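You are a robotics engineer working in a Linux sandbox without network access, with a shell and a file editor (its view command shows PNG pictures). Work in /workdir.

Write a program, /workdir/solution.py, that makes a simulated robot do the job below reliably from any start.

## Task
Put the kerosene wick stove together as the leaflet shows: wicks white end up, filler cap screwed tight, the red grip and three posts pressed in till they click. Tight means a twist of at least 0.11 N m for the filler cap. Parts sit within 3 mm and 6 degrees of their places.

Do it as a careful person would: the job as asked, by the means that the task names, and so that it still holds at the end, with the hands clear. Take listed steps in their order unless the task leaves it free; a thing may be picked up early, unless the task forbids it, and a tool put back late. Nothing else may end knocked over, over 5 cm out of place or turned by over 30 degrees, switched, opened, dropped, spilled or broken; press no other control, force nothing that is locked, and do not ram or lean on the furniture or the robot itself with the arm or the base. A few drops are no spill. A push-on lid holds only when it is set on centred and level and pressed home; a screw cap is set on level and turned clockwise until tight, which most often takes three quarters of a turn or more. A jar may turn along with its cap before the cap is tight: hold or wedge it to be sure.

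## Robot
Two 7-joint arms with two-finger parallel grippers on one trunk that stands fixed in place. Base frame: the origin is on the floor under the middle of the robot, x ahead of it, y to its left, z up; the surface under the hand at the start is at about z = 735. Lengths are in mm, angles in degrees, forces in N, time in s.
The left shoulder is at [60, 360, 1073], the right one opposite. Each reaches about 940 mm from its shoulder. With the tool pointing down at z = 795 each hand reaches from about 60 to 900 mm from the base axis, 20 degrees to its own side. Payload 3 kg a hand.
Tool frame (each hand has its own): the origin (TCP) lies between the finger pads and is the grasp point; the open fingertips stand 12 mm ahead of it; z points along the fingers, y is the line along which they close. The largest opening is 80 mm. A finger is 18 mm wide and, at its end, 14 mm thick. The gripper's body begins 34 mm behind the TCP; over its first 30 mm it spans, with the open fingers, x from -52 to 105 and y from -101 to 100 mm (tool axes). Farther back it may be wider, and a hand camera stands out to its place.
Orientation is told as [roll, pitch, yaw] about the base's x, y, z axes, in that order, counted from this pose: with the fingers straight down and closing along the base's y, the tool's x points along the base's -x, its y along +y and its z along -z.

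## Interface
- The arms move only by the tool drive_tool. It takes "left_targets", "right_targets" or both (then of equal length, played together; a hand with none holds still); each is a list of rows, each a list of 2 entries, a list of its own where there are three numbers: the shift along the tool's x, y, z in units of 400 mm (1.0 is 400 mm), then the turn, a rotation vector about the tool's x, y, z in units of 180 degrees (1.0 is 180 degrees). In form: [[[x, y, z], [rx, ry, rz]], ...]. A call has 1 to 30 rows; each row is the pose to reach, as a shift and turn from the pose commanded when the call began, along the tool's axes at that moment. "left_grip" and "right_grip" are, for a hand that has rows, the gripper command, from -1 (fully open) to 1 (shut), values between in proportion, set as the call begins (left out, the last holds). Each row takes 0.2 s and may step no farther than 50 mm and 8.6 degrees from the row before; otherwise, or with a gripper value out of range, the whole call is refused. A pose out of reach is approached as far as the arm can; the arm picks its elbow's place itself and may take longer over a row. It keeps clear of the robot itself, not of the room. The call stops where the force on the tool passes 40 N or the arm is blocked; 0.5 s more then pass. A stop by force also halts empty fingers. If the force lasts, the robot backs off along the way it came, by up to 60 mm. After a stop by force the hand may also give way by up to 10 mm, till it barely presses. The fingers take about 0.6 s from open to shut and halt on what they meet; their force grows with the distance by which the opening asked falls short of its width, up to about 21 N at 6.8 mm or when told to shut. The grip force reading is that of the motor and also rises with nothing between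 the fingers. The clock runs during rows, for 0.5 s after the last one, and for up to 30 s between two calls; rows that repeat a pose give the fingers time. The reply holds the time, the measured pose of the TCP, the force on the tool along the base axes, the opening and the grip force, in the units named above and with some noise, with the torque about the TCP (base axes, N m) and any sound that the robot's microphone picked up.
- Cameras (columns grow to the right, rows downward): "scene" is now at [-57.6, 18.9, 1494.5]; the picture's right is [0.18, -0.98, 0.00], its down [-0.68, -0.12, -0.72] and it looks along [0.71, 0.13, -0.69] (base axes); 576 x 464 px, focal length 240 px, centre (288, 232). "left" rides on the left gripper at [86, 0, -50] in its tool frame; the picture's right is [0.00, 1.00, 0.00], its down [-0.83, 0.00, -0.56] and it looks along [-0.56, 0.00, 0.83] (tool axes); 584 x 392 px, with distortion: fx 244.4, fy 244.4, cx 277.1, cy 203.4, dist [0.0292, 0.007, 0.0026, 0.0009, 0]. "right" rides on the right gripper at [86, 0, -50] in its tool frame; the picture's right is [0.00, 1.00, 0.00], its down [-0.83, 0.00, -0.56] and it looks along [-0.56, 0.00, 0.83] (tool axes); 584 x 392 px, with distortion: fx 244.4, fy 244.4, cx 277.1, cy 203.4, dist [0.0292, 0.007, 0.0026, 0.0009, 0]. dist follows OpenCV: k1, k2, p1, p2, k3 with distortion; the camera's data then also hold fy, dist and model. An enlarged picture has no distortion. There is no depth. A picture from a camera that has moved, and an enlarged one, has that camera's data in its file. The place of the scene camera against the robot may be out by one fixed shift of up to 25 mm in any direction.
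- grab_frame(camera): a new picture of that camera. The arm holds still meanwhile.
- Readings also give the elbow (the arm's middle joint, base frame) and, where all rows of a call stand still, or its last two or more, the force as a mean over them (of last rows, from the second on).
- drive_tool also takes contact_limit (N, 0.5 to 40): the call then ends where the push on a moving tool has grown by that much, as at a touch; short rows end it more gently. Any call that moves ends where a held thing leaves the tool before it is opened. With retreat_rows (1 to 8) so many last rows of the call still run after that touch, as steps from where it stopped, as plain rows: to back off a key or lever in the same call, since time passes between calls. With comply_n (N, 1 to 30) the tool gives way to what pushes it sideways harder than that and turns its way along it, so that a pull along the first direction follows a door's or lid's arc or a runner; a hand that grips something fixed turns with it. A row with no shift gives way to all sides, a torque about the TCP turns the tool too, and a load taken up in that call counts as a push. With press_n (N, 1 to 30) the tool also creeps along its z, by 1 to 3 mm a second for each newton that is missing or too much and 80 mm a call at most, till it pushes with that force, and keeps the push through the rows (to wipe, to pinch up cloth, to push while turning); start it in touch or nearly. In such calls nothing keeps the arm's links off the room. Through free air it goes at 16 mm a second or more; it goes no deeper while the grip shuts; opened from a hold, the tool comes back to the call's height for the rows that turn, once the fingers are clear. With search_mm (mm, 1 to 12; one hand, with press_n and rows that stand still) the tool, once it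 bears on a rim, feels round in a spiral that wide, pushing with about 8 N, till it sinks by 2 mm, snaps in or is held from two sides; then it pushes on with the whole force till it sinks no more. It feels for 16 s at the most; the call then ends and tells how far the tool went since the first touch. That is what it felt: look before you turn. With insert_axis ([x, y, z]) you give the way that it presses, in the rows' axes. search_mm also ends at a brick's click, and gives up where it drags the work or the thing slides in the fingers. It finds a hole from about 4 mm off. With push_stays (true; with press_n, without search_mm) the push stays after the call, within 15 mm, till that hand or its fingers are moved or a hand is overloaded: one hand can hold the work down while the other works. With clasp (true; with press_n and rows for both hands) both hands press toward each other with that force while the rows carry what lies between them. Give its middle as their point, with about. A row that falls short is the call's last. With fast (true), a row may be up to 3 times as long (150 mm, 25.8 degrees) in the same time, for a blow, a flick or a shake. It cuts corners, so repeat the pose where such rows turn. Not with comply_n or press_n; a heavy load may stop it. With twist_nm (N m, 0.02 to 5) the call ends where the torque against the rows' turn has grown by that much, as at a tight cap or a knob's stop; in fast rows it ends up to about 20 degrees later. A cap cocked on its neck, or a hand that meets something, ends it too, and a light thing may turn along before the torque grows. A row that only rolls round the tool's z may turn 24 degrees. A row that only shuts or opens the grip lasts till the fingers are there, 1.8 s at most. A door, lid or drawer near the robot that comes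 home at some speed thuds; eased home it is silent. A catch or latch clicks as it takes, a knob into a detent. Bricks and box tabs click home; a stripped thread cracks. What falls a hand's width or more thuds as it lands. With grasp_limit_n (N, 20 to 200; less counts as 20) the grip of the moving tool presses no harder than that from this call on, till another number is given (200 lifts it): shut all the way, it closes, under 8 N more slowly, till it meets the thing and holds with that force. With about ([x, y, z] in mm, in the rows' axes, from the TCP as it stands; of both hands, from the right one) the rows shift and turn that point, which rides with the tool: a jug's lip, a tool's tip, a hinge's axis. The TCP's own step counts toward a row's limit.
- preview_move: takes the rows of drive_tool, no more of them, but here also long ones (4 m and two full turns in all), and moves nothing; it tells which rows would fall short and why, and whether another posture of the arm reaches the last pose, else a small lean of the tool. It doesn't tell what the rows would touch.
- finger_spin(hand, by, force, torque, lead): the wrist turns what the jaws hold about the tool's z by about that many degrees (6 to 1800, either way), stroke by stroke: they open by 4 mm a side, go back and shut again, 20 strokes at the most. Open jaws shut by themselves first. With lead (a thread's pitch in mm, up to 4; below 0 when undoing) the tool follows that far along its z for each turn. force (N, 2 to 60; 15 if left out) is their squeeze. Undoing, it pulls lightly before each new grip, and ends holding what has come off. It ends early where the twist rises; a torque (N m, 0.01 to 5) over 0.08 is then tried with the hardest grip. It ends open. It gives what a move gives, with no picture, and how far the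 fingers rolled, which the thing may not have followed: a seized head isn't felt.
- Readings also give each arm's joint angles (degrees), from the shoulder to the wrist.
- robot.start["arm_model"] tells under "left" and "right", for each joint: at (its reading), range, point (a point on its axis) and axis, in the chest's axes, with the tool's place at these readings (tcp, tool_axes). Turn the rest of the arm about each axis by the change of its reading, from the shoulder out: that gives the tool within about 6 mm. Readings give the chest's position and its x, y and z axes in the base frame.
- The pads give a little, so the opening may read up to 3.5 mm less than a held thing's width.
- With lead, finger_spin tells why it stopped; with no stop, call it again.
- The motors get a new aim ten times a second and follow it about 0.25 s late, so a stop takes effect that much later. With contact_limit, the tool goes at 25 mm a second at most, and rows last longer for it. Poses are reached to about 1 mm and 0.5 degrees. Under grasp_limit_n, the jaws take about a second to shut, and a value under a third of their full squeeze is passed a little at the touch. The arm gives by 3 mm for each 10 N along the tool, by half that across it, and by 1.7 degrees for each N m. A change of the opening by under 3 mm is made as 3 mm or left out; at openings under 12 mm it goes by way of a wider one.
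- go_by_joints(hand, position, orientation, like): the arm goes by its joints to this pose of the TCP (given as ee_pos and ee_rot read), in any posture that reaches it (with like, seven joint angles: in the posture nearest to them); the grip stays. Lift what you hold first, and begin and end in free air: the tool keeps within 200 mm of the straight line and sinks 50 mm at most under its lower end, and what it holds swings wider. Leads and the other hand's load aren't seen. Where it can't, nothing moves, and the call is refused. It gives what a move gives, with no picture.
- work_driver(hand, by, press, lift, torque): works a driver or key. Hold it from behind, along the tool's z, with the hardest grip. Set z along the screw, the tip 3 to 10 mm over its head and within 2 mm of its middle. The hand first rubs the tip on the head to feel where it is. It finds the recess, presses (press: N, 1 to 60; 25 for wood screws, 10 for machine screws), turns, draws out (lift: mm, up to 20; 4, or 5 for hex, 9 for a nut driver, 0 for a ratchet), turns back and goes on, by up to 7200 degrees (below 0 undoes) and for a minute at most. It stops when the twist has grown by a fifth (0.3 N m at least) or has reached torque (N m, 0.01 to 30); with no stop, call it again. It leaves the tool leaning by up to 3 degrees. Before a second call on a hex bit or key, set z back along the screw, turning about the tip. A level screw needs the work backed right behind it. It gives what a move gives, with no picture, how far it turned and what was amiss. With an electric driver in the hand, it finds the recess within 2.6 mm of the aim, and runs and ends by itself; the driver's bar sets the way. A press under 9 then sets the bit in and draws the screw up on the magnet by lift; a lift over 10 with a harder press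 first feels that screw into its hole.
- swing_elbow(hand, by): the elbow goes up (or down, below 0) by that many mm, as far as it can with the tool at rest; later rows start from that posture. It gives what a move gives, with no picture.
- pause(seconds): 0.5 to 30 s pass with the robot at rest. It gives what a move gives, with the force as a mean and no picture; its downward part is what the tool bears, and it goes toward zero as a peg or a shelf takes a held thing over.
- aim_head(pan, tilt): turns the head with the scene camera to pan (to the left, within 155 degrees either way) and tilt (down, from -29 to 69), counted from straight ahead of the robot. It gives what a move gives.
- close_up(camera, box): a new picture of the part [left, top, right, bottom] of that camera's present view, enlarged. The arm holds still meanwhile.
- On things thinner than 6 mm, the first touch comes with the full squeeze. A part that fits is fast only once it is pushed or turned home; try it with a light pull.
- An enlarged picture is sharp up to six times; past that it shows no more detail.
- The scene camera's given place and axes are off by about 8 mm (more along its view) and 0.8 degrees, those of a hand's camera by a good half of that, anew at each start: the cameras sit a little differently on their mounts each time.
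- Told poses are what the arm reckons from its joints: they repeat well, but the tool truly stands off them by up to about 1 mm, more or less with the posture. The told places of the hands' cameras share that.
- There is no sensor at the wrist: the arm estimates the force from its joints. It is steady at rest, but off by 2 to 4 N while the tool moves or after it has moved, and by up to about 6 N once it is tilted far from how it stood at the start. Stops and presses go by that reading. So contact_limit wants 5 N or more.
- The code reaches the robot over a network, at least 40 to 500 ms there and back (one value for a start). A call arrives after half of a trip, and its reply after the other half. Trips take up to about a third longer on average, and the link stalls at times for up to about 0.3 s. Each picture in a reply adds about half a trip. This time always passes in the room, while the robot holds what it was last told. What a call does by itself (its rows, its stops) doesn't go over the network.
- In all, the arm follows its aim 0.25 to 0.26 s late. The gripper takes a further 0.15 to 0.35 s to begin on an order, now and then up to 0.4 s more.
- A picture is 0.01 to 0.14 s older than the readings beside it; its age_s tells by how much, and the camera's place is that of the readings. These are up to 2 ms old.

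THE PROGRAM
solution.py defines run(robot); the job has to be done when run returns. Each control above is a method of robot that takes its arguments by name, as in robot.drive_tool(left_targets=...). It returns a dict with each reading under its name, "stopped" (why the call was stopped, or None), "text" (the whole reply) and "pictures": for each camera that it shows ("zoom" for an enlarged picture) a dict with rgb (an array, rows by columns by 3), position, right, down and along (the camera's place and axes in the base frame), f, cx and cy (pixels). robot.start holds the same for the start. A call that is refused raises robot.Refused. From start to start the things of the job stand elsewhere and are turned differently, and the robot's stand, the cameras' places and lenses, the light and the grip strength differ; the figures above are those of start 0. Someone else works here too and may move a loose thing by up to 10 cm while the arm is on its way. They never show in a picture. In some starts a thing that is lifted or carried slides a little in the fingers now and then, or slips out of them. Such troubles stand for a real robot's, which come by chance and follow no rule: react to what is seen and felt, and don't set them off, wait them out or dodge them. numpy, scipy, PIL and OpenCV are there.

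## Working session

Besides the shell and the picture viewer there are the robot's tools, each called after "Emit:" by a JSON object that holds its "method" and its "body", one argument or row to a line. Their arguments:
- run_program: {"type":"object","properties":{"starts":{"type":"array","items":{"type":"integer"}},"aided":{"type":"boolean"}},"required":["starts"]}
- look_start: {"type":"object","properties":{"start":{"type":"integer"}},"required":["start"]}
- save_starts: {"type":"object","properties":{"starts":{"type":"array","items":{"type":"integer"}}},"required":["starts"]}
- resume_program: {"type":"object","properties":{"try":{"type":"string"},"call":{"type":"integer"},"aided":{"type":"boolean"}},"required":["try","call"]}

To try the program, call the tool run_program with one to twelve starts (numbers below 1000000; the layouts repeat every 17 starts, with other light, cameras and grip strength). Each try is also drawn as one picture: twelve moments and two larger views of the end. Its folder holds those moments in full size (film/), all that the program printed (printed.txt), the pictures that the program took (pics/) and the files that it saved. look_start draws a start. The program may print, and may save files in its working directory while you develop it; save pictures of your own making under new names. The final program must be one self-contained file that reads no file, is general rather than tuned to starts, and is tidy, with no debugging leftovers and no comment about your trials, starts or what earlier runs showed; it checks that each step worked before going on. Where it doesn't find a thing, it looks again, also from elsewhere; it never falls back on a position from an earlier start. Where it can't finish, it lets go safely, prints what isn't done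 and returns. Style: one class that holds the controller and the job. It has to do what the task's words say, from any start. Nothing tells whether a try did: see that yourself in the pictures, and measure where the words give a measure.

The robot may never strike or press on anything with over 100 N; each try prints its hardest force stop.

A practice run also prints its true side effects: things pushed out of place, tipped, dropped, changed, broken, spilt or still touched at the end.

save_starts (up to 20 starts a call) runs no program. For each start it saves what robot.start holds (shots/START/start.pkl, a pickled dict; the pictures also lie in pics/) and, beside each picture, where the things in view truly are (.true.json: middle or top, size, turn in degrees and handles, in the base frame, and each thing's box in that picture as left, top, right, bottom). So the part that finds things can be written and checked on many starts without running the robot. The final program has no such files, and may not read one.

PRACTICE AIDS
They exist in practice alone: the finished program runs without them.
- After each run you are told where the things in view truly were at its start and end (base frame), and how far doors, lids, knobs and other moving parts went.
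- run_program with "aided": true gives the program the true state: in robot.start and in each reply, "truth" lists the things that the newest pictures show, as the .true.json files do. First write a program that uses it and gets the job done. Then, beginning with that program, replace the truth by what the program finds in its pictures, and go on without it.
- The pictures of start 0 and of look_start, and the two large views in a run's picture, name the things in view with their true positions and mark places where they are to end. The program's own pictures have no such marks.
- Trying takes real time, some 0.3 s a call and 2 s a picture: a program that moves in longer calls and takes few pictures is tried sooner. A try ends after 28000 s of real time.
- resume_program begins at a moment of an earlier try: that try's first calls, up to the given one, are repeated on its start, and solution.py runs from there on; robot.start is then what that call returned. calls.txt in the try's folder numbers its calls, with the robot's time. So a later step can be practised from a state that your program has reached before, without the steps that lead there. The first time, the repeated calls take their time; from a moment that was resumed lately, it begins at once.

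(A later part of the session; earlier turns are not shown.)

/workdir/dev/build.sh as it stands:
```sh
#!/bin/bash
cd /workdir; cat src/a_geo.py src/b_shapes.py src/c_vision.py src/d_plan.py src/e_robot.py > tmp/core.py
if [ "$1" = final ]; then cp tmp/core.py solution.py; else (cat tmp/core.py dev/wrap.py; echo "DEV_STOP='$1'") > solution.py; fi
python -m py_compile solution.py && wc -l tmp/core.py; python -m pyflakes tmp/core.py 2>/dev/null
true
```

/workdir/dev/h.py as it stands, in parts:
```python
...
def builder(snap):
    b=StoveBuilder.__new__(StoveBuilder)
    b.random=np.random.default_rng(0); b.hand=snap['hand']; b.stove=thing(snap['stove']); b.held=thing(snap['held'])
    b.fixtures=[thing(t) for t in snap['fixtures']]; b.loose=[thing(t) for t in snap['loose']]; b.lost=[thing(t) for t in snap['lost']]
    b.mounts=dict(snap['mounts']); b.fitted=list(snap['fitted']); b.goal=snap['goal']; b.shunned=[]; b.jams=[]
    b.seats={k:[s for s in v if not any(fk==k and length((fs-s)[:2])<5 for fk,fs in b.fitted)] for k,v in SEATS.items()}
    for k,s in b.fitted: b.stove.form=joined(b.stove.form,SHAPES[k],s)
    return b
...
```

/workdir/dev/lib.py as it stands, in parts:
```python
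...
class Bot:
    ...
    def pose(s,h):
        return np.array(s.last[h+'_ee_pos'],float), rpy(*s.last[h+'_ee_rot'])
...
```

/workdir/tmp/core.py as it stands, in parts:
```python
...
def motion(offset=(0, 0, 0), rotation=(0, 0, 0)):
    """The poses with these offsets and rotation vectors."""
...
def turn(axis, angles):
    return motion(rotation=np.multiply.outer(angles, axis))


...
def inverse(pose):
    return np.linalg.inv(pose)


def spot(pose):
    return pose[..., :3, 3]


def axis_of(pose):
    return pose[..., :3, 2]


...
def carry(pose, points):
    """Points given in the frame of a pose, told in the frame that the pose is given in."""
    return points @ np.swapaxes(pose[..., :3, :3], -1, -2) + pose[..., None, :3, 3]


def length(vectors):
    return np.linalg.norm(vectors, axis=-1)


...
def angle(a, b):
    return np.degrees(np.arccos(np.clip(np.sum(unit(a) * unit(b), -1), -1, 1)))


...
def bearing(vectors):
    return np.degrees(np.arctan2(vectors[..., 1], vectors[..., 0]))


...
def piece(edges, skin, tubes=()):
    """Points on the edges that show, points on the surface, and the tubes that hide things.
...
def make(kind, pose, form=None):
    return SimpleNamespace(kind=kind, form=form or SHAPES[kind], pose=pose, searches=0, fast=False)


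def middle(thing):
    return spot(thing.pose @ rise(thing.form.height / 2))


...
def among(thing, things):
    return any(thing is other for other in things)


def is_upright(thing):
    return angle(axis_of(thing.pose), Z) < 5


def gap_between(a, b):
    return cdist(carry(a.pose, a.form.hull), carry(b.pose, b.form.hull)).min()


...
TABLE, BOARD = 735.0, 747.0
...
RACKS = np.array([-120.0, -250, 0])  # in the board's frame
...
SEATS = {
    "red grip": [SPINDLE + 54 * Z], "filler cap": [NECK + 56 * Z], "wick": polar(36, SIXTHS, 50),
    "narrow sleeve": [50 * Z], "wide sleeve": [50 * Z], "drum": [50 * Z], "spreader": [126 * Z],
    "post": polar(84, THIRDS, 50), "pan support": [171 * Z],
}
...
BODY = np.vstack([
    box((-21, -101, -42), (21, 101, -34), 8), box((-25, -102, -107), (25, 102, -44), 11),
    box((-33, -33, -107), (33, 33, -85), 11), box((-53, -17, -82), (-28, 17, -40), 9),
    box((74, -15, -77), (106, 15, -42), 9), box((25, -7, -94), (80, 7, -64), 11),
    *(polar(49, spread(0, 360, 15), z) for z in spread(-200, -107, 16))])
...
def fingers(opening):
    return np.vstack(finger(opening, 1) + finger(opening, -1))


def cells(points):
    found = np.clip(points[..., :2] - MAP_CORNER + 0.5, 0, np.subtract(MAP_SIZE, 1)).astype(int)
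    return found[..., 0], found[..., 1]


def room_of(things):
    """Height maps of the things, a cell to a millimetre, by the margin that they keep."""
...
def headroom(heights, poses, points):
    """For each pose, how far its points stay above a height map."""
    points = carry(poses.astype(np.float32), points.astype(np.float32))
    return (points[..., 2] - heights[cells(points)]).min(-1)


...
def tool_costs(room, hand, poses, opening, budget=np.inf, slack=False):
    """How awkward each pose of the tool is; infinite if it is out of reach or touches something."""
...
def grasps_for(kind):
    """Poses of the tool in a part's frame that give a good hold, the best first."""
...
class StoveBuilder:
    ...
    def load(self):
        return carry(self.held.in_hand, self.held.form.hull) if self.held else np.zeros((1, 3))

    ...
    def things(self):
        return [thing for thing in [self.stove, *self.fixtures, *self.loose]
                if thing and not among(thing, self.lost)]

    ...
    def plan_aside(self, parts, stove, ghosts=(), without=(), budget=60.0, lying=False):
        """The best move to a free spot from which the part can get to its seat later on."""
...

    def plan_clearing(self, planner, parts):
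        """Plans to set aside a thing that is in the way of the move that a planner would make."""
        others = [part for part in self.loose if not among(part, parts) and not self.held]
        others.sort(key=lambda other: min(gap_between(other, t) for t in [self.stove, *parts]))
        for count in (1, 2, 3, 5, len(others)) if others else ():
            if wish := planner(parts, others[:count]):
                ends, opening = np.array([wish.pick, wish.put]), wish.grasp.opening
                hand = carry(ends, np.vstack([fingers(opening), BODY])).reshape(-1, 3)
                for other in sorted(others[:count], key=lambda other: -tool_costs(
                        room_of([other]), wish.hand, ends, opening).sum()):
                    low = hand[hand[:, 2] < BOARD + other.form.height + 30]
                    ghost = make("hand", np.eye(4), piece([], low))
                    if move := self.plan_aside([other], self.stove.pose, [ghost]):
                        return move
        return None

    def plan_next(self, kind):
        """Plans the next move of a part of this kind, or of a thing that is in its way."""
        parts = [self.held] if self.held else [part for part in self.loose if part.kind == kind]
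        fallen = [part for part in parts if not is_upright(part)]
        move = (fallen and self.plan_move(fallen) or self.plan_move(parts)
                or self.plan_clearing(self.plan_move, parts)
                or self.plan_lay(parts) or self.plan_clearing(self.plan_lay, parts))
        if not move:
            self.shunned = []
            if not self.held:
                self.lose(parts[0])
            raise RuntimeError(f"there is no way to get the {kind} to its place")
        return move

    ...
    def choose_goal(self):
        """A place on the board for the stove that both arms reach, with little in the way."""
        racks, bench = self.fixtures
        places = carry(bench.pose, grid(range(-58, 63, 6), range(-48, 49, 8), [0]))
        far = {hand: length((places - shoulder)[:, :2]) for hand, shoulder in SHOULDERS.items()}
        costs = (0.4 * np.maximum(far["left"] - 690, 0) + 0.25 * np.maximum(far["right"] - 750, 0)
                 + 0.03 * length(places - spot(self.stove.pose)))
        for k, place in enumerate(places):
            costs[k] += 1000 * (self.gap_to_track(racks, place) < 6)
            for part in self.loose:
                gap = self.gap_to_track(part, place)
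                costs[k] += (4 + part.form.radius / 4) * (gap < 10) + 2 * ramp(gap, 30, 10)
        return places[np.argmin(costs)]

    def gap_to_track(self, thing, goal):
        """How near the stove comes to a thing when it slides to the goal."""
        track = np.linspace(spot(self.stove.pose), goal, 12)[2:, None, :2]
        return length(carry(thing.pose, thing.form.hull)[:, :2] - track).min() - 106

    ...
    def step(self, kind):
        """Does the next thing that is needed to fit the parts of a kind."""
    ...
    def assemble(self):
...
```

View /workdir/tmp/a.png

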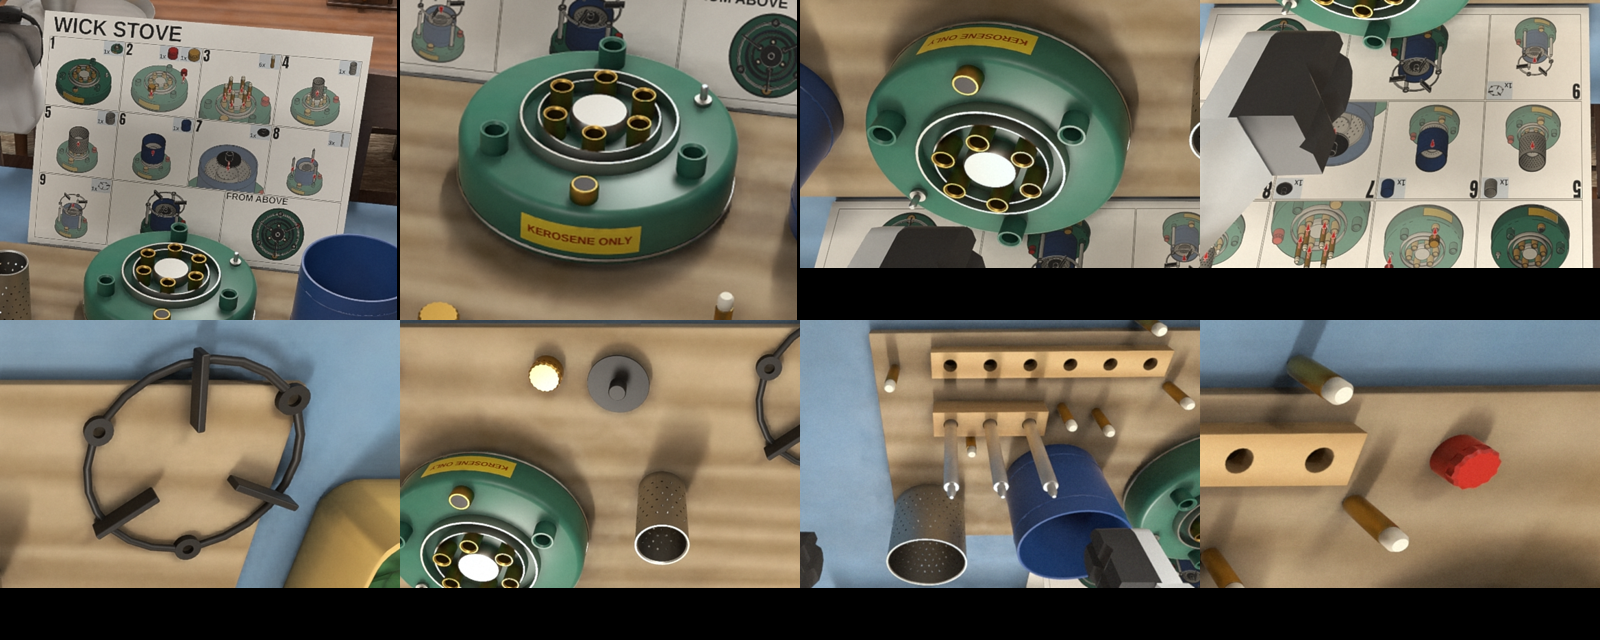

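```bash
cd /workdir && ls -la dev | awk '{print $5,$9}' | tr '\n' ';'; echo; cat dev/h.py dev/lay.py; head -5 dev/p[1-8].py | cut -c1-160
```

```text
 ;4096 .;4096 ..;4096 __pycache__;1651 ba0.py;2988 ba1.py;349 build.sh;660 c3.py;2670 collect.py;406 ed.py;1426 fitc.py;1118 g1.py;3647 h.py;669 h0.py;1018 h1.py;1730 h2.py;208 h2.sh;555 h3.py;987 h4.py;2099 h5.py;1229 h6.py;1018 h7.py;1239 h8.py;1978 h9.py;811 j0.py;587 j1.py;793 j2.py;734 kin.py;522 lay.py;295 lg.sh;6041 lib.py;637 mont.py;585 p0.py;1621 p10.py;1700 p9.py;1515 plan_plot.py;1166 r1.py;1430 s0.py;1016 s1.py;1671 s2.py;1106 s3.py;541 sheet.py;2008 show.py;346 sum.sh;706 v.py;4969 v0.py;2317 v1.py;3792 v2.py;1589 v3.py;635 v4.py;3226 w0.py;2229 w1.py;8805 wrap.py;
import sys,pickle,time,numpy as np,cv2,glob
sys.path.insert(0,'/workdir/tmp'); sys.path.insert(0,'/workdir/dev')
from core import *
from lay import lay
from show import sheet,lab
cv2.setNumThreads(1)
np.set_printoptions(precision=2,suppress=True,linewidth=200)
NAMES={'burner drum':'drum','filler cap':'filler cap','flame spreader':'spreader','narrow pierced sleeve':'narrow sleeve','pan support':'pan support','stove post':'post','wick raiser grip':'red grip','wick tube':'wick','wide pierced sleeve':'wide sleeve'}
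def truth(run): 
    k=int(run.split('start')[-1])%17
    return [(NAMES[t['name']],np.array(t['centre']),t['tilt'],t['yaw']) for t in lay(k) if t['name'] in NAMES]
_S=pickle.load(open('/workdir/shots/0/start.pkl','rb'))
def records(run):
    f=open(run+'/views.pkl','rb'); out=[]; white={}
    for hand in('left','right'):
        lens=StoveBuilder.view_of(SimpleNamespace(hand=hand),dict(_S['pictures'][hand],rgb=cv2.imread(run+'/pics/000_%s.png'%hand)[...,::-1]))
        b=StoveBuilder.__new__(StoveBuilder); b.hand=hand; b.reply=_S; lens.place=inverse(b.tool())@lens.told; white[hand]=white_of(lens,80)
    while True:
        try: out.append({'place':None,**pickle.load(f),'white':white}); out[-1]['new']=out[-1]['place'] is not None
        except Exception: return out
def thing(t):
    if not t: return None
    x=make(t[0],t[1]); x.in_hand=t[2]; return x
def builder(snap):
    b=StoveBuilder.__new__(StoveBuilder)
    b.random=np.random.default_rng(0); b.hand=snap['hand']; b.stove=thing(snap['stove']); b.held=thing(snap['held'])
    b.fixtures=[thing(t) for t in snap['fixtures']]; b.loose=[thing(t) for t in snap['loose']]; b.lost=[thing(t) for t in snap['lost']]
    b.mounts=dict(snap['mounts']); b.fitted=list(snap['fitted']); b.goal=snap['goal']; b.shunned=[]; b.jams=[]
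    b.seats={k:[s for s in v if not any(fk==k and length((fs-s)[:2])<5 for fk,fs in b.fitted)] for k,v in SEATS.items()}
    for k,s in b.fitted: b.stove.form=joined(b.stove.form,SHAPES[k],s)
    return b
def view(rec,mounts=None):
    b=StoveBuilder.__new__(StoveBuilder); b.hand=rec['snap']['hand']; b.reply=rec['reply']
    v=b.view_of(rec['pic'],rec['white'][b.hand]); v.told[:3,3]=spot(b.tool()@rec['place'][b.hand]) if rec['new'] else v.told[:3,3]; v.camera=v.told@(mounts or rec['snap']['mounts'])[b.hand]; v.rgb=np.asarray(rec['pic']['rgb']); v.n=rec['n']; v.where=rec['where']; v.tool=b.tool()
    for points in (part for side in (1,-1) for part in finger(b.reading("opening"),side)):
        local=carry(inverse(v.camera)@b.tool(),points); c=cv2.convexHull(np.round(pixels(v,local)).astype(np.int32))
        cv2.fillConvexPoly(v.range,c,float(local[:,2].min())); cv2.polylines(v.range,[c],True,float(local[:,2].min()),7)
    return v
def draw(v,things,s=2,others=(),im=None,col=(0,255,0)):
    im=cv2.resize(v.rgb,None,fx=s,fy=s,interpolation=cv2.INTER_CUBIC) if im is None else im
    for t in things:
        if not len(t.form.edges): continue
        _,p,_=visible_edges(t,v,[*others,t])
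        for q in p: cv2.circle(im,tuple(int(round(c)) for c in (q+.5)*s-.5),0 if s<2 else 1,col,-1)
    return im
def crop(v,centre,half=45,size=180,things=()):
    l=carry(inverse(v.camera),np.array([centre],float))[0]; p=pixels(v,l); r=half*v.focal/l[2]
    if not(0<p[0]<v.rgb.shape[1] and 0<p[1]<v.rgb.shape[0]) or l[2]<0: return None
    s=size/2/r; M=np.array([[s,0,size/2-s*p[0]],[0,s,size/2-s*p[1]]])
    im=cv2.warpAffine(v.rgb,M,(size,size),flags=cv2.INTER_CUBIC)
    for t in things:
        _,q,_=visible_edges(t,v,[t])
        for x in q: cv2.circle(im,tuple(int(round(c)) for c in M@np.r_[x,1]),0,(0,255,0),-1)
    return im
import json,glob,sys
def lay(k):
    out={}
    for f in sorted(glob.glob(f'/workdir/shots/{k}/pics/*.true.json')):
        d=json.load(open(f))
        if isinstance(d,dict): d=d.get('things',d)
        for t in d:
            out[(t['name'],tuple(t['centre']))]=t
    return list(out.values())
if __name__=='__main__':
    for k in map(int,sys.argv[1:]):
        print('layout',k)
        for t in sorted(lay(k),key=lambda t:t['name']): print('  ',t['name'],t['centre'],t.get('size'),t['yaw'],t['tilt'],t['foot_top_z'])head: cannot open 'dev/p[1-8].py' for reading: No such file or directory
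```

```bash
cd /workdir && cat dev/s0.py | head -40; python - <<'E'
import sys; sys.path.insert(0,'dev')
from h import *
# per layout: bench, parts relative to the bench, from the surveys of finished runs
import glob,os
seen={}
for d in sorted(glob.glob('runs/02[0-7]_start*')):
    k=int(d.split('start')[-1])%17
    if os.path.exists(d+'/views.pkl'): seen[k]=d
L={}
for k,d in sorted(seen.items()):
    f=open(d+'/views.pkl','rb'); snap=None
    while True:
        try: r=pickle.load(f)
        except Exception: break
        s=r['snap']
        if s['goal'] is not None: snap=prev if not prev['lost'] else s; break
        prev=s
    if snap is None: print(k,'none'); continue
    L[k]=snap; b=snap['fixtures'][1][1]
    print(k,d[5:],spot(b)[:2].round(),len(snap['loose']),[t[0] for t in snap['lost']],'tank',(spot(snap['stove'][1])-spot(b))[:2].round(),'%.0f'%bearing(snap['stove'][1][:,0]),'nonupright:',[(t[0],int(angle(axis_of(t[1]),Z))) for t in snap['loose'] if angle(axis_of(t[1]),Z)>3])
pickle.dump(L,open('tmp/layouts.pkl','wb'))
E
```

```text
# replay of the stove's tracking on recorded views
from h import *
import re
TRUE={'021_start34':[(824,57),(700,133),(696,-13)],'021_start18':[(823,125),(697,196),(698,51)],'021_start25':[(872,114),(749,192),(743,46)],
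'021_start36':[(777,79),(650,150),(652,4)],'021_start40':[(773,113),(645,182),(649,36)]}
def true_pose(run):
    p=np.array(TRUE[run],float); c=p.mean(0); yaw=np.mean(wrap(bearing(p-c)-THIRDS)); return motion((*c,BOARD))@turn(Z,yaw)
def cases(run):
    ns={int(m) for m in re.findall(r'refit #(\d+) tank',open('runs/%s/log.txt'%run).read())}
    out=[]
    for r in records('runs/'+run):
        if r['n'] in ns:
            b=builder(r['snap']); b.reply=r['reply']; v=b.past_load(view(r)); out.append((r['n'],b,v))
    return out
if __name__=='__main__':
  for run in sys.argv[1:]:
    T=true_pose(run); print(run,spot(T),bearing(T[:,0]))
    for n,b,v in cases(run):
        s=b.stove
        if length(spot(s.pose)-spot(T))>30: continue
        res=[]
        for y in (0,-4,4):
            s.pose=T@turn(Z,y); others=b.things()
            adjust([s],[doubt(s,(3,3,.01),(.01,.01,.15))],[v],others,(3,1.5,.8))
            e=evidence(s,[v],others); d=inverse(T)@s.pose
            res.append('%5.1f %5.1f y%5.1f e%.2f*%3d=%3d'%(*spot(d)[:2],bearing(d[:,0]),e[0],e[1]*len(s.form.edges),e[0]*e[1]*len(s.form.edges)))
        print(n,b.hand[0],v.where[-2][:5],'t%2.0f'%angle(axis_of(v.tool),-Z),' | '.join(res))
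0 027_start0 [797.  90.] 16 [] tank [61. -0.] 0 nonupright: []
1 026_start1 [797. 140.] 16 [] tank [62. -0.] -0 nonupright: []
2 021_start36 [747.  91.] 16 [] tank [62. -1.] -0 nonupright: [('red grip', 89), ('wick', 90)]
3 027_start3 [747. 191.] 16 [] tank [62. -0.] 0 nonupright: [('wick', 90)]
4 026_start4 [797. 141.] 16 [] tank [62. -1.] -0 nonupright: []
5 024_start39 [747. 140.] 16 [] tank [62. -0.] 0 nonupright: [('wick', 90)]
6 027_start6 [747. 141.] 16 [] tank [62.  0.] 0 nonupright: [('red grip', 89), ('wick', 77), ('wick', 44)]
7 024_start41 [797. 191.] 16 [] tank [62. -0.] -0 nonupright: [('wick', 90), ('wick', 90)]
8 026_start8 [847. 140.] 16 [] tank [61.  0.] 0 nonupright: []
9 024_start77 [747.  89.] 16 [] tank [62.  0.] -0 nonupright: [('wick', 90)]
10 027_start10 [797.  90.] 16 [] tank [62. -0.] 0 nonupright: [('red grip', 89)]
11 024_start28 [746. 140.] 16 [] tank [62. -0.] -0 nonupright: [('wide sleeve', 11)]
12 027_start12 [748. 189.] 16 [] tank [62.  1.] 0 nonupright: [('wick', 90), ('wick', 89), ('red grip', 89), ('wide sleeve', 10)]
13 026_start13 [747. 140.] 16 [] tank [62. -0.] -0 nonupright: []
14 025_start31 [797. 140.] 16 [] tank [62. -0.] -0 nonupright: []
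15 027_start15 [747. 190.] 16 [] tank [62.  0.] 0 nonupright: []
16 025_start33 [797.  90.] 16 [] tank [61. -0.] 0 nonupright: [('red grip', 90)]
```

```bash
cd /workdir && cat > dev/mix.py <<'E'
# whole-job planning on shuffled layouts: mix.py first last
from h import *
L=pickle.load(open('/workdir/tmp/layouts.pkl','rb'))
pool={}
for s in L.values():
    B=inverse(s['fixtures'][1][1])
    for t in s['loose']: pool.setdefault(t[0],[]).append(B@t[1])
class Fake(StoveBuilder):
    def checked(s,planner):
        m=planner()
        if not m: raise RuntimeError('no move')
        s.hand=m.hand; s.worst=max(s.worst,m.cost); return m
    def carry_out(s,m):
        m.part.pose=m.target; s.log.append(m.part.kind[:2]+m.hand[0].upper()+('' if spot(m.target)[2]>BOARD+40 else '~' if is_upright(m.part) else '_')+('%.0f'%m.cost if m.cost>14 else ''))
    def tool(s): return s._tool
    def approach(s,t,pose,o): s._tool=pose; return pose
    def drive(s,poses,*a,**k): s._tool=poses[-1]
    def holds(s,g): return True
    def refit(s,*a): return np.eye(4)
    def leave(s,o): return None
    def reading(s,n): return 30
    def call(s,*a,**k): s.heard+='rose to the torque snap'
    def press(s,*a,**k): s.heard+='snap'
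    def find_lost(s): raise LookupError('NO WAY '+s.lost[0].kind)
    def survey(s): pass
def layout(seed):
    rnd=np.random.default_rng(seed); b=builder(L[0]); b.__class__=Fake; b.log=[]; b.worst=0; b.heard=''
    x,y=[(747,90),(747,140),(747,190),(797,90),(797,140),(797,190),(847,140),(847,90),(847,190)][rnd.choice(9,p=np.array([3,4,3,3,3,2,1.5,.7,.7])/20.9)]
    B=motion((x,y,BOARD)); b.fixtures=[make('racks',B@motion(RACKS)),make('bench',B)]; b.stove.pose=B@motion(62*X); b.loose=[]
    for kind in ['post','drum','wide sleeve','pan support','narrow sleeve','spreader','filler cap','red grip','wick']:
        for n in range(len(SEATS[kind])):
            for _ in range(500):
                p=B@(pool[kind][n] if kind=='post' else pool[kind][rnd.integers(len(pool[kind]))]); t=make(kind,p)
                if kind=='post': break
                if 3<angle(axis_of(p),Z)<85: continue
                t.pose=motion(np.r_[rnd.normal(0,12,2),0])@p
                if kind=='pan support': t.pose=t.pose@turn(Z,rnd.uniform(0,120))
                elif not is_upright(t): c=motion(middle(t)); t.pose=c@turn(Z,rnd.choice([0,180])+rnd.normal(0,10))@inverse(c)@t.pose
                room=room_of(b.things()); ground=room[1][cells(middle(t))]
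                if headroom(room[4],t.pose,t.form.hull)>-1 and -1<headroom(room[1],t.pose,t.form.hull)<1 and abs(carry(t.pose,t.form.hull)[:,2].min()-ground)<1: break
            else: return layout(seed+100000)
            b.loose.append(t)
    return b
if __name__=='__main__':
  for seed in range(int(sys.argv[1]),int(sys.argv[2])):
    b=layout(seed); t0=time.time()
    try: b.assemble(); r='ok'
    except Exception as e: r='FAIL %r'%e
    print(seed,spot(b.fixtures[1].pose)[:2],r,len(b.log),'worst%.0f'%b.worst,'%.0fs'%(time.time()-t0),' '.join(x for x in b.log if len(x)>3),flush=True)
E
export OMP_NUM_THREADS=1 OPENBLAS_NUM_THREADS=1
(nohup python dev/mix.py 0 40 > tmp/mix0.txt 2>&1 &); (nohup python dev/mix.py 40 80 > tmp/mix1.txt 2>&1 &); sleep 500; cat tmp/mix0.txt tmp/mix1.txt | cut -c1-200
```

```text
0 [797. 140.] ok 18 worst7 29s spL~ reL~
1 [797.  90.] ok 20 worst36 192s reL~ wiR~36 wiL_21 wiL19 drR~ wiR21
2 [747. 140.] ok 17 worst16 23s fiL~ wiR16
3 [747.  90.] ok 18 worst8 23s fiL~ reL~
4 [847.  90.] FAIL AttributeError("'Fake' object has no attribute 'robot'") 3 worst13 14s fiL~ reR~
5 [797. 190.] ok 21 worst31 152s fiL~ drL~ reR22 wiR~ wiL_31 wiL~20 wiR16
6 [797.  90.] ok 17 worst27 42s reR19 wiR~27
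40 [797. 140.] ok 17 worst15 36s reL~ wiR15
41 [847.  90.] FAIL AttributeError("'Fake' object has no attribute 'robot'") 1 worst11 2s 
42 [797. 190.] ok 20 worst19 56s fiL~ reL~ wiL17 poR~ wiR~19
43 [797. 140.] ok 22 worst29 136s fiL~ poR~ wiR15 poR~ drR~29 wiR~ poR~
44 [747.  90.] ok 19 worst15 41s fiL~ reL~ wiL15 drL~
45 [797.  90.] ok 17 worst20 30s reR14 drL~20
```

```bash
cd /workdir && pkill -f mix.py; sed -i 's/^class Fake(StoveBuilder):/class Fake(StoveBuilder):\n    robot=SimpleNamespace(Refused=KeyError)/' dev/mix.py
export OMP_NUM_THREADS=1 OPENBLAS_NUM_THREADS=1
(nohup python dev/mix.py 46 80 > tmp/mix1.txt 2>&1 &)
cat > dev/mix2.py <<'E'
from mix import *
import traceback
for seed in map(int,sys.argv[1:]):
    b=layout(seed); b.goal=b.choose_goal(); B=spot(b.fixtures[1].pose)
    print(seed,'goal',b.goal,[(p.kind,middle(p)[:2].round(),round(b.gap_to_track(p,b.goal))) for p in b.loose if b.gap_to_track(p,b.goal)<30])
    try:
        for _ in range(5): b.step('red grip'); print(b.log,spot(b.stove.pose))
    except Exception: print(traceback.format_exc()[-700:])
E
timeout 400 python dev/mix2.py 4 41
```

```text
4 goal [789.  74. 747.] [('spreader', array([733., 223.]), 24), ('filler cap', array([741.,  95.]), -68), ('red grip', array([732., -13.]), -14)]
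['fiL~'] [909.  90. 747.]
['fiL~', 'reR~'] [909.  90. 747.]
['fiL~', 'reR~'] [789.  74. 747.]
['fiL~', 'reR~', 'reR'] [789.  74. 747.]
Traceback (most recent call last):
  File "/workdir/dev/mix2.py", line 7, in <module>
    for _ in range(5): b.step('red grip'); print(b.log,spot(b.stove.pose))
                       ~~~~~~^^^^^^^^^^^^
  File "/workdir/tmp/core.py", line 1603, in step
    self.fasten(part, seat)
    ~~~~~~~~~~~^^^^^^^^^^^^
  File "/workdir/tmp/core.py", line 1517, in fasten
    move = self.checked(lambda: cheapest(room, SHOULDERS, fastening_grasps(part.kind), None,
  File "/workdir/dev/mix.py", line 12, in checked
    if not m: raise RuntimeError('no move')
              ^^^^^^^^^^^^^^^^^^^^^^^^^^^^^
RuntimeError: no move

41 goal [807.  42. 747.] [('filler cap', array([754., 163.]), 11), ('red grip', array([680.,  74.]), 13)]
[] [807.  42. 747.]
['reR'] [807.  42. 747.]
Traceback (most recent call last):
  File "/workdir/dev/mix2.py", line 7, in <module>
    for _ in range(5): b.step('red grip'); print(b.log,spot(b.stove.pose))
                       ~~~~~~^^^^^^^^^^^^
  File "/workdir/tmp/core.py", line 1603, in step
    self.fasten(part, seat)
    ~~~~~~~~~~~^^^^^^^^^^^^
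  File "/workdir/tmp/core.py", line 1517, in fasten
    move = self.checked(lambda: cheapest(room, SHOULDERS, fastening_grasps(part.kind), None,
  File "/workdir/dev/mix.py", line 12, in checked
    if not m: raise RuntimeError('no move')
              ^^^^^^^^^^^^^^^^^^^^^^^^^^^^^
RuntimeError: no move
```

```bash
cd /workdir && python - <<'E'
import sys; sys.path.insert(0,'dev'); from ed import *
sub(E,"""        costs = (0.4 * np.maximum(far["left"] - 690, 0) + 0.25 * np.maximum(far["right"] - 750, 0)
                 + 0.03 * length(places - spot(self.stove.pose)))
""","""        costs = (0.4 * np.maximum(far["left"] - 690, 0) + 3 * np.maximum(far["left"] - 760, 0)
                 + 0.25 * np.maximum(far["right"] - 750, 0)
                 + 0.03 * length(places - spot(self.stove.pose)))
""")
E
dev/build.sh ""; export OMP_NUM_THREADS=1 OPENBLAS_NUM_THREADS=1
timeout 280 python dev/mix.py 4 5;  timeout 280 python dev/mix.py 41 42; cat tmp/mix1.txt | cut -c1-200
```

```text
1653 tmp/core.py
4 [847.  90.] ok 23 worst15 97s spL~ fiL~ wiR~ poR~ wiR~ drR15 poR~ poR~
41 [847.  90.] ok 23 worst31 185s fiL~ reL~31 wiR15 wiR~ poR~ poR~ wiR~14 wiR20 poR~
46 [847. 140.] FAIL LookupError('NO WAY wick') 12 worst17 293s fiL~ reL~ poR~ wiR~17 spL~ poR~
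47 [797. 140.] ok 18 worst13 38s fiL~ drL~
```

```bash
cd /workdir && pkill -f mix.py; cat tmp/mix1.txt | cut -c1-200; export OMP_NUM_THREADS=1 OPENBLAS_NUM_THREADS=1
python - <<'E'
import sys; sys.path.insert(0,'dev'); from ed import *
sub('dev/mix.py',"    except Exception as e: r='FAIL %r'%e\n","""    except Exception as e: r='FAIL %r'%e; b.loose+=b.lost; b.lost=[]; pickle.dump(b,open('/workdir/tmp/fail%d.pkl'%seed,'wb')); r+=str([((middle(p)-spot(b.fixtures[1].pose)).round().tolist(),round(angle(axis_of(p.pose),Z)),round(bearing(axis_of(p.pose)))) for p in b.loose if p.kind==e.args[0][7:]])
""")
E
(nohup python dev/mix.py 46 100 > tmp/mix1.txt 2>&1 &); (nohup python dev/mix.py 7 40 > tmp/mix0.txt 2>&1 &); sleep 575
```

```text
46 [847. 140.] FAIL LookupError('NO WAY wick') 12 worst17 293s fiL~ reL~ poR~ wiR~17 spL~ poR~
47 [797. 140.] ok 18 worst13 38s fiL~ drL~
```

```bash
cd /workdir && sleep 578
```

```text
(no output)
```

```bash
cd /workdir && sleep 570;  cat tmp/mix0.txt tmp/mix1.txt | cut -c1-220
```

```text
7 [797. 140.] ok 22 worst14 106s fiL~ poR~ drL~ wiR~ wiR~14 poR~
8 [747. 140.] ok 25 worst30 254s fiL~ reL_30 drL~ reL20 poR~ poR~ drL~ poR~ poR~ poL~ wiL30
9 [847. 140.] FAIL LookupError('NO WAY wide sleeve')[([125.0, -397.0, 45.0], 0, 154)] 11 worst13 70s fiL~ reL~
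10 [847.  90.] FAIL RuntimeError("the wick doesn't get to its place")[] 49 worst31 906s fiL~ reL~31 wiR14 wiR~ poR~ poR~ spL~ naL~ naL~ poR~ spL~ naL~ naL~ naL~ naL~ naL~ naL~ naL~ naL~ naL~ naL~ naL~ naL~ naL~ naL~ naL~
11 [747.  90.] ok 17 worst9 18s fiL~
46 [847. 140.] FAIL LookupError('NO WAY wick')[([-209.0, -87.0, -6.0], 90, -169), ([-212.0, -117.0, -6.0], 90, 3)] 10 worst26 308s fiL~ reL~ wiR26 poR~ wiR~17
47 [797. 140.] ok 18 worst13 37s fiL~ drL~
48 [747. 190.] ok 21 worst26 150s fiL~ reL~ poR~ poR~ poR~ wiL26
49 [747. 190.] ok 21 worst10 55s reL~ poR~ wiR~ poR~ drL~
50 [797. 190.] ok 17 worst13 23s fiL~
```

```bash
cd /workdir && cat > dev/mix3.py <<'E'
from mix import *
import mix, __main__; __main__.Fake=Fake
b=pickle.load(open('/workdir/tmp/fail%s.pkl'%sys.argv[1],'rb'))
B=spot(b.fixtures[1].pose); print('bench',B,'stove',spot(b.stove.pose))
for p in b.loose: print(' ',p.kind,middle(p).round(),'t%.0f@%.0f'%(angle(axis_of(p.pose),Z),bearing(axis_of(p.pose))))
r=b.room()[1]; im=np.uint8(np.clip((r-730)*1.5,0,255))[60:700,300:1500][::-1,::-1]; cv2.imwrite('/workdir/tmp/a.png',cv2.applyColorMap(im,cv2.COLORMAP_TURBO))
for k in SEATS:
    g=grasps_for(k); print(k,len(g),'max tilt %.0f'%max(angle(axis_of(x.pose),-Z) for x in g))
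E
python dev/mix3.py 10
```

```text
bench [847.  90. 747.] stove [789. 130. 747.]
  post [ 740. -300.  814.] t0@0
  post [ 750. -125.  814.] t0@0
  post [ 710. -320.  814.] t0@0
  drum [ 882. -122.  801.] t0@175
  wide sleeve [ 888. -312.  792.] t0@-152
  pan support [742. 459. 758.] t0@34
  narrow sleeve [720. 280. 789.] t0@0
  spreader [855. 360. 760.] t0@0
  wick [ 816. -217.  770.] t0@174
red grip 250 max tilt 70
filler cap 216 max tilt 70
wick 313 max tilt 70
narrow sleeve 554 max tilt 70
wide sleeve 254 max tilt 55
drum 252 max tilt 55
spreader 206 max tilt 70
post 563 max tilt 70
pan support 155 max tilt 60
```

View /workdir/tmp/a.png

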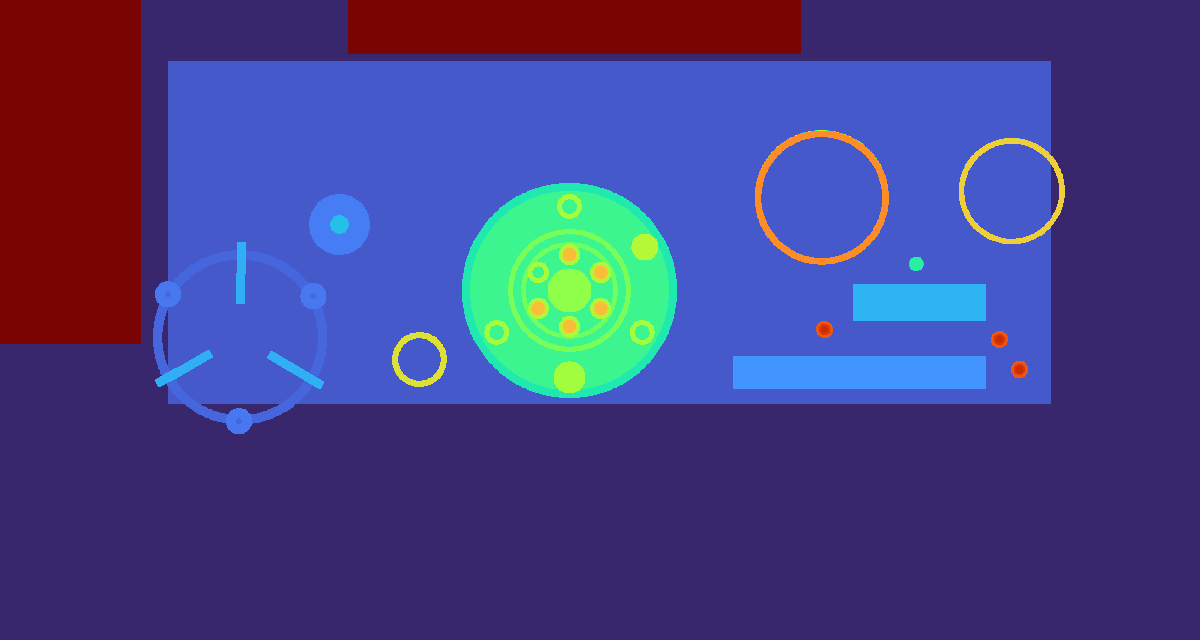

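```bash
cd /workdir && cat tmp/mix0.txt tmp/mix1.txt | tail -n +6 | cut -c1-220; pkill -f mix.py; python - <<'E'
import sys; sys.path.insert(0,'dev'); from ed import *
cut(E,"    def plan_clearing(self","    def plan_next(self",'''    def plan_clearing(self, planner, parts):
        """Plans to set aside a thing that is in the way of the move that a planner would make."""
        others = [part for part in self.loose if not among(part, parts) and not self.held]
        others.sort(key=lambda other: min(gap_between(other, t) for t in [self.stove, *parts]))
        groups = [[other] for other in others[:4]]
        groups += [others[:count] for count in (2, 3, 5, 16) if count < 2 * len(others)]
        for group in groups:
            if wish := planner(parts, group):
                ends, opening = np.array([wish.pick, wish.put]), wish.grasp.opening
                hand = carry(ends, np.vstack([fingers(opening), BODY])).reshape(-1, 3)
                blocking = [other for other in group if np.isinf(
                    tool_costs(room_of([other]), wish.hand, ends, opening)).any()]
                for other in blocking or group[:1]:
                    low = hand[hand[:, 2] < BOARD + other.form.height + 30]
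                    ghost = make("hand", np.eye(4), piece([], low))
                    if move := self.plan_aside([other], self.stove.pose, [ghost]):
                        return move
        return None

''')
E
dev/build.sh ""; export OMP_NUM_THREADS=1 OPENBLAS_NUM_THREADS=1
(timeout 570 python dev/mix.py 10 11 > tmp/m0.txt 2>&1 &) ; timeout 280 python dev/mix.py 8 9; timeout 280 python dev/mix.py 48 49; cat tmp/m0.txt | cut -c1-300
```

```text
46 [847. 140.] FAIL LookupError('NO WAY wick')[([-209.0, -87.0, -6.0], 90, -169), ([-212.0, -117.0, -6.0], 90, 3)] 10 worst26 308s fiL~ reL~ wiR26 poR~ wiR~17
47 [797. 140.] ok 18 worst13 37s fiL~ drL~
48 [747. 190.] ok 21 worst26 150s fiL~ reL~ poR~ poR~ poR~ wiL26
49 [747. 190.] ok 21 worst10 55s reL~ poR~ wiR~ poR~ drL~
50 [797. 190.] ok 17 worst13 23s fiL~
1656 tmp/core.py
8 [747. 140.] ok 22 worst30 209s fiL~ reL_30 drL~ reL20 wiR~ drL~ poR~ wiL30
48 [747. 190.] ok 21 worst26 153s fiL~ reL~ poR~ poR~ poR~ wiL26
10 [847.  90.] ok 24 worst31 198s fiL~ reL~31 wiR14 wiR~ poR~ poR~ poR~ wiR~ poR~
```

```bash
cd /workdir && python - <<'E'
import sys; sys.path.insert(0,'dev'); from ed import *
sub(E,"""        groups += [others[:count] for count in (2, 3, 5, 16) if count < 2 * len(others)]
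""","""        groups += [others[:count] for count in (2, 3, 5, len(others)) if len(others) > 1]
""")
E
dev/build.sh ""; export OMP_NUM_THREADS=1 OPENBLAS_NUM_THREADS=1
(nohup python dev/mix.py 51 100 > tmp/mix1.txt 2>&1 &); (nohup python dev/mix.py 100 150 > tmp/mix0.txt 2>&1 &)
awk 'length>100 {print FILENAME":"FNR": "length}' src/*.py; awk 'length>100' src/*.py | wc -l
```

```text
1656 tmp/core.py
src/b_shapes.py:68: 103
src/b_shapes.py:69: 104
src/b_shapes.py:71: 103
src/c_vision.py:134: 102
src/c_vision.py:234: 102
src/c_vision.py:310: 102
src/c_vision.py:337: 101
src/c_vision.py:349: 101
src/d_plan.py:91: 101
src/d_plan.py:118: 101
src/d_plan.py:171: 102
src/e_robot.py:94: 101
src/e_robot.py:105: 101
src/e_robot.py:191: 101
src/e_robot.py:222: 101
src/e_robot.py:314: 101
src/e_robot.py:337: 102
src/e_robot.py:368: 103
src/e_robot.py:374: 102
src/e_robot.py:396: 102
src/e_robot.py:501: 101
src/e_robot.py:571: 103
src/e_robot.py:657: 101
src/e_robot.py:720: 101
24
```

```bash
cd /workdir && awk 'length>100 {print FILENAME":"FNR": "$0}' src/*.py
```

```text
src/b_shapes.py:68:     """The shape of a whole with a part on it. What lies deep in the part's bore is too dark to see."""
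src/b_shapes.py:69:     radii, heights = length(whole.edges[:, :2]) + np.abs(whole.edges[:, 3]), whole.edges[:, 2] - seat[2]
src/b_shapes.py:71:     return shape([piece(whole.edges[~dark], whole.skin, whole.tubes), shifted(part, seat)], period=360)
src/c_vision.py:134:     points = grid([11], np.outer((1, -1), opening / 2 + np.arange(9, 16, 2)).ravel(), (-16, -20, -24))
src/c_vision.py:234:     rows = np.block([[rotation, lever], [np.zeros((3, 3)), rotation]]) / np.r_[shifts, turns][:, None]
src/c_vision.py:310:     """The likeliest poses of a thing that has this tilt and rests over one of the ground's points."""
src/c_vision.py:337:     sunk, afloat = -headroom(ground.bench, poses, form.hull), headroom(ground.tops, poses, form.hull)
src/c_vision.py:349:         chosen = scores.reshape(len(trials), -1).argmax(1) + trials.shape[1] * np.arange(len(trials))
src/d_plan.py:91:     return 168 - angle(joint, Z) - np.degrees(np.arccos(opposite) + np.arctan2(ahead, -axis[..., 2]))
src/d_plan.py:118:     poses = motion(mix @ spot(ends), tilting @ swing(-Z, axis_of(ends))) @ turn(Z, mix @ yaws) @ DOWN
src/d_plan.py:171:     contact = 0.5 * np.sum((np.abs(touched[..., 0]) < 8.5) & (np.abs(touched[..., 2] - 3.5) < 8.8), 1)
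src/e_robot.py:94:         """Lifts the hand high, and takes the arm by its joints to its rest, in its first posture."""
src/e_robot.py:105:         return max(grasp.width - 4.5, 0.45 * grasp.width) < self.reading("opening") < grasp.width + 3
src/e_robot.py:191:         self.call("close_up", camera=self.hand, box=np.r_[centre - halves, centre + halves].tolist())
src/e_robot.py:222:         fit = ((length(wrist(self.hand, poses)) < REACH - 8) & (np.abs(roll(self.hand, poses)) < 145)
src/e_robot.py:314:             self.use(min(hands, key=lambda h: length(place - SHOULDERS[h]) - 120 * (h == self.hand)))
src/e_robot.py:337:             ground.points = ground.points[ground.points[:, 0] < spot(self.fixtures[-1].pose)[0] + 158]
src/e_robot.py:368:         """Corrects a thing's pose from a close view, unless it is hidden, and tells the correction."""
src/e_robot.py:374:             adjust([thing], [doubt(thing, (2, 2, 0.3), (0.4, 0.4, 8))], [view], others, (3, 1.5, 0.8))
src/e_robot.py:396:         return np.concatenate([spun(SHAPES[kind], stove @ motion(seat)) for seat in self.seats[kind]])
src/e_robot.py:501:         """Looks at a thing from over a pose of the tool, corrects that pose, and goes down to it."""
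src/e_robot.py:571:             if length(miss[:2]) < 2.8 and abs(miss[2]) < 4.8 and angle(axis_of(local), Z) + turned < 6:
src/e_robot.py:657:             self.stove.pose = motion((spot(self.tool()) - spot(start)) * (1, 1, 0)) @ self.stove.pose
src/e_robot.py:720:                   ", ".join(f"{len(seats)} x {kind}" for kind, seats in self.seats.items() if seats))
```

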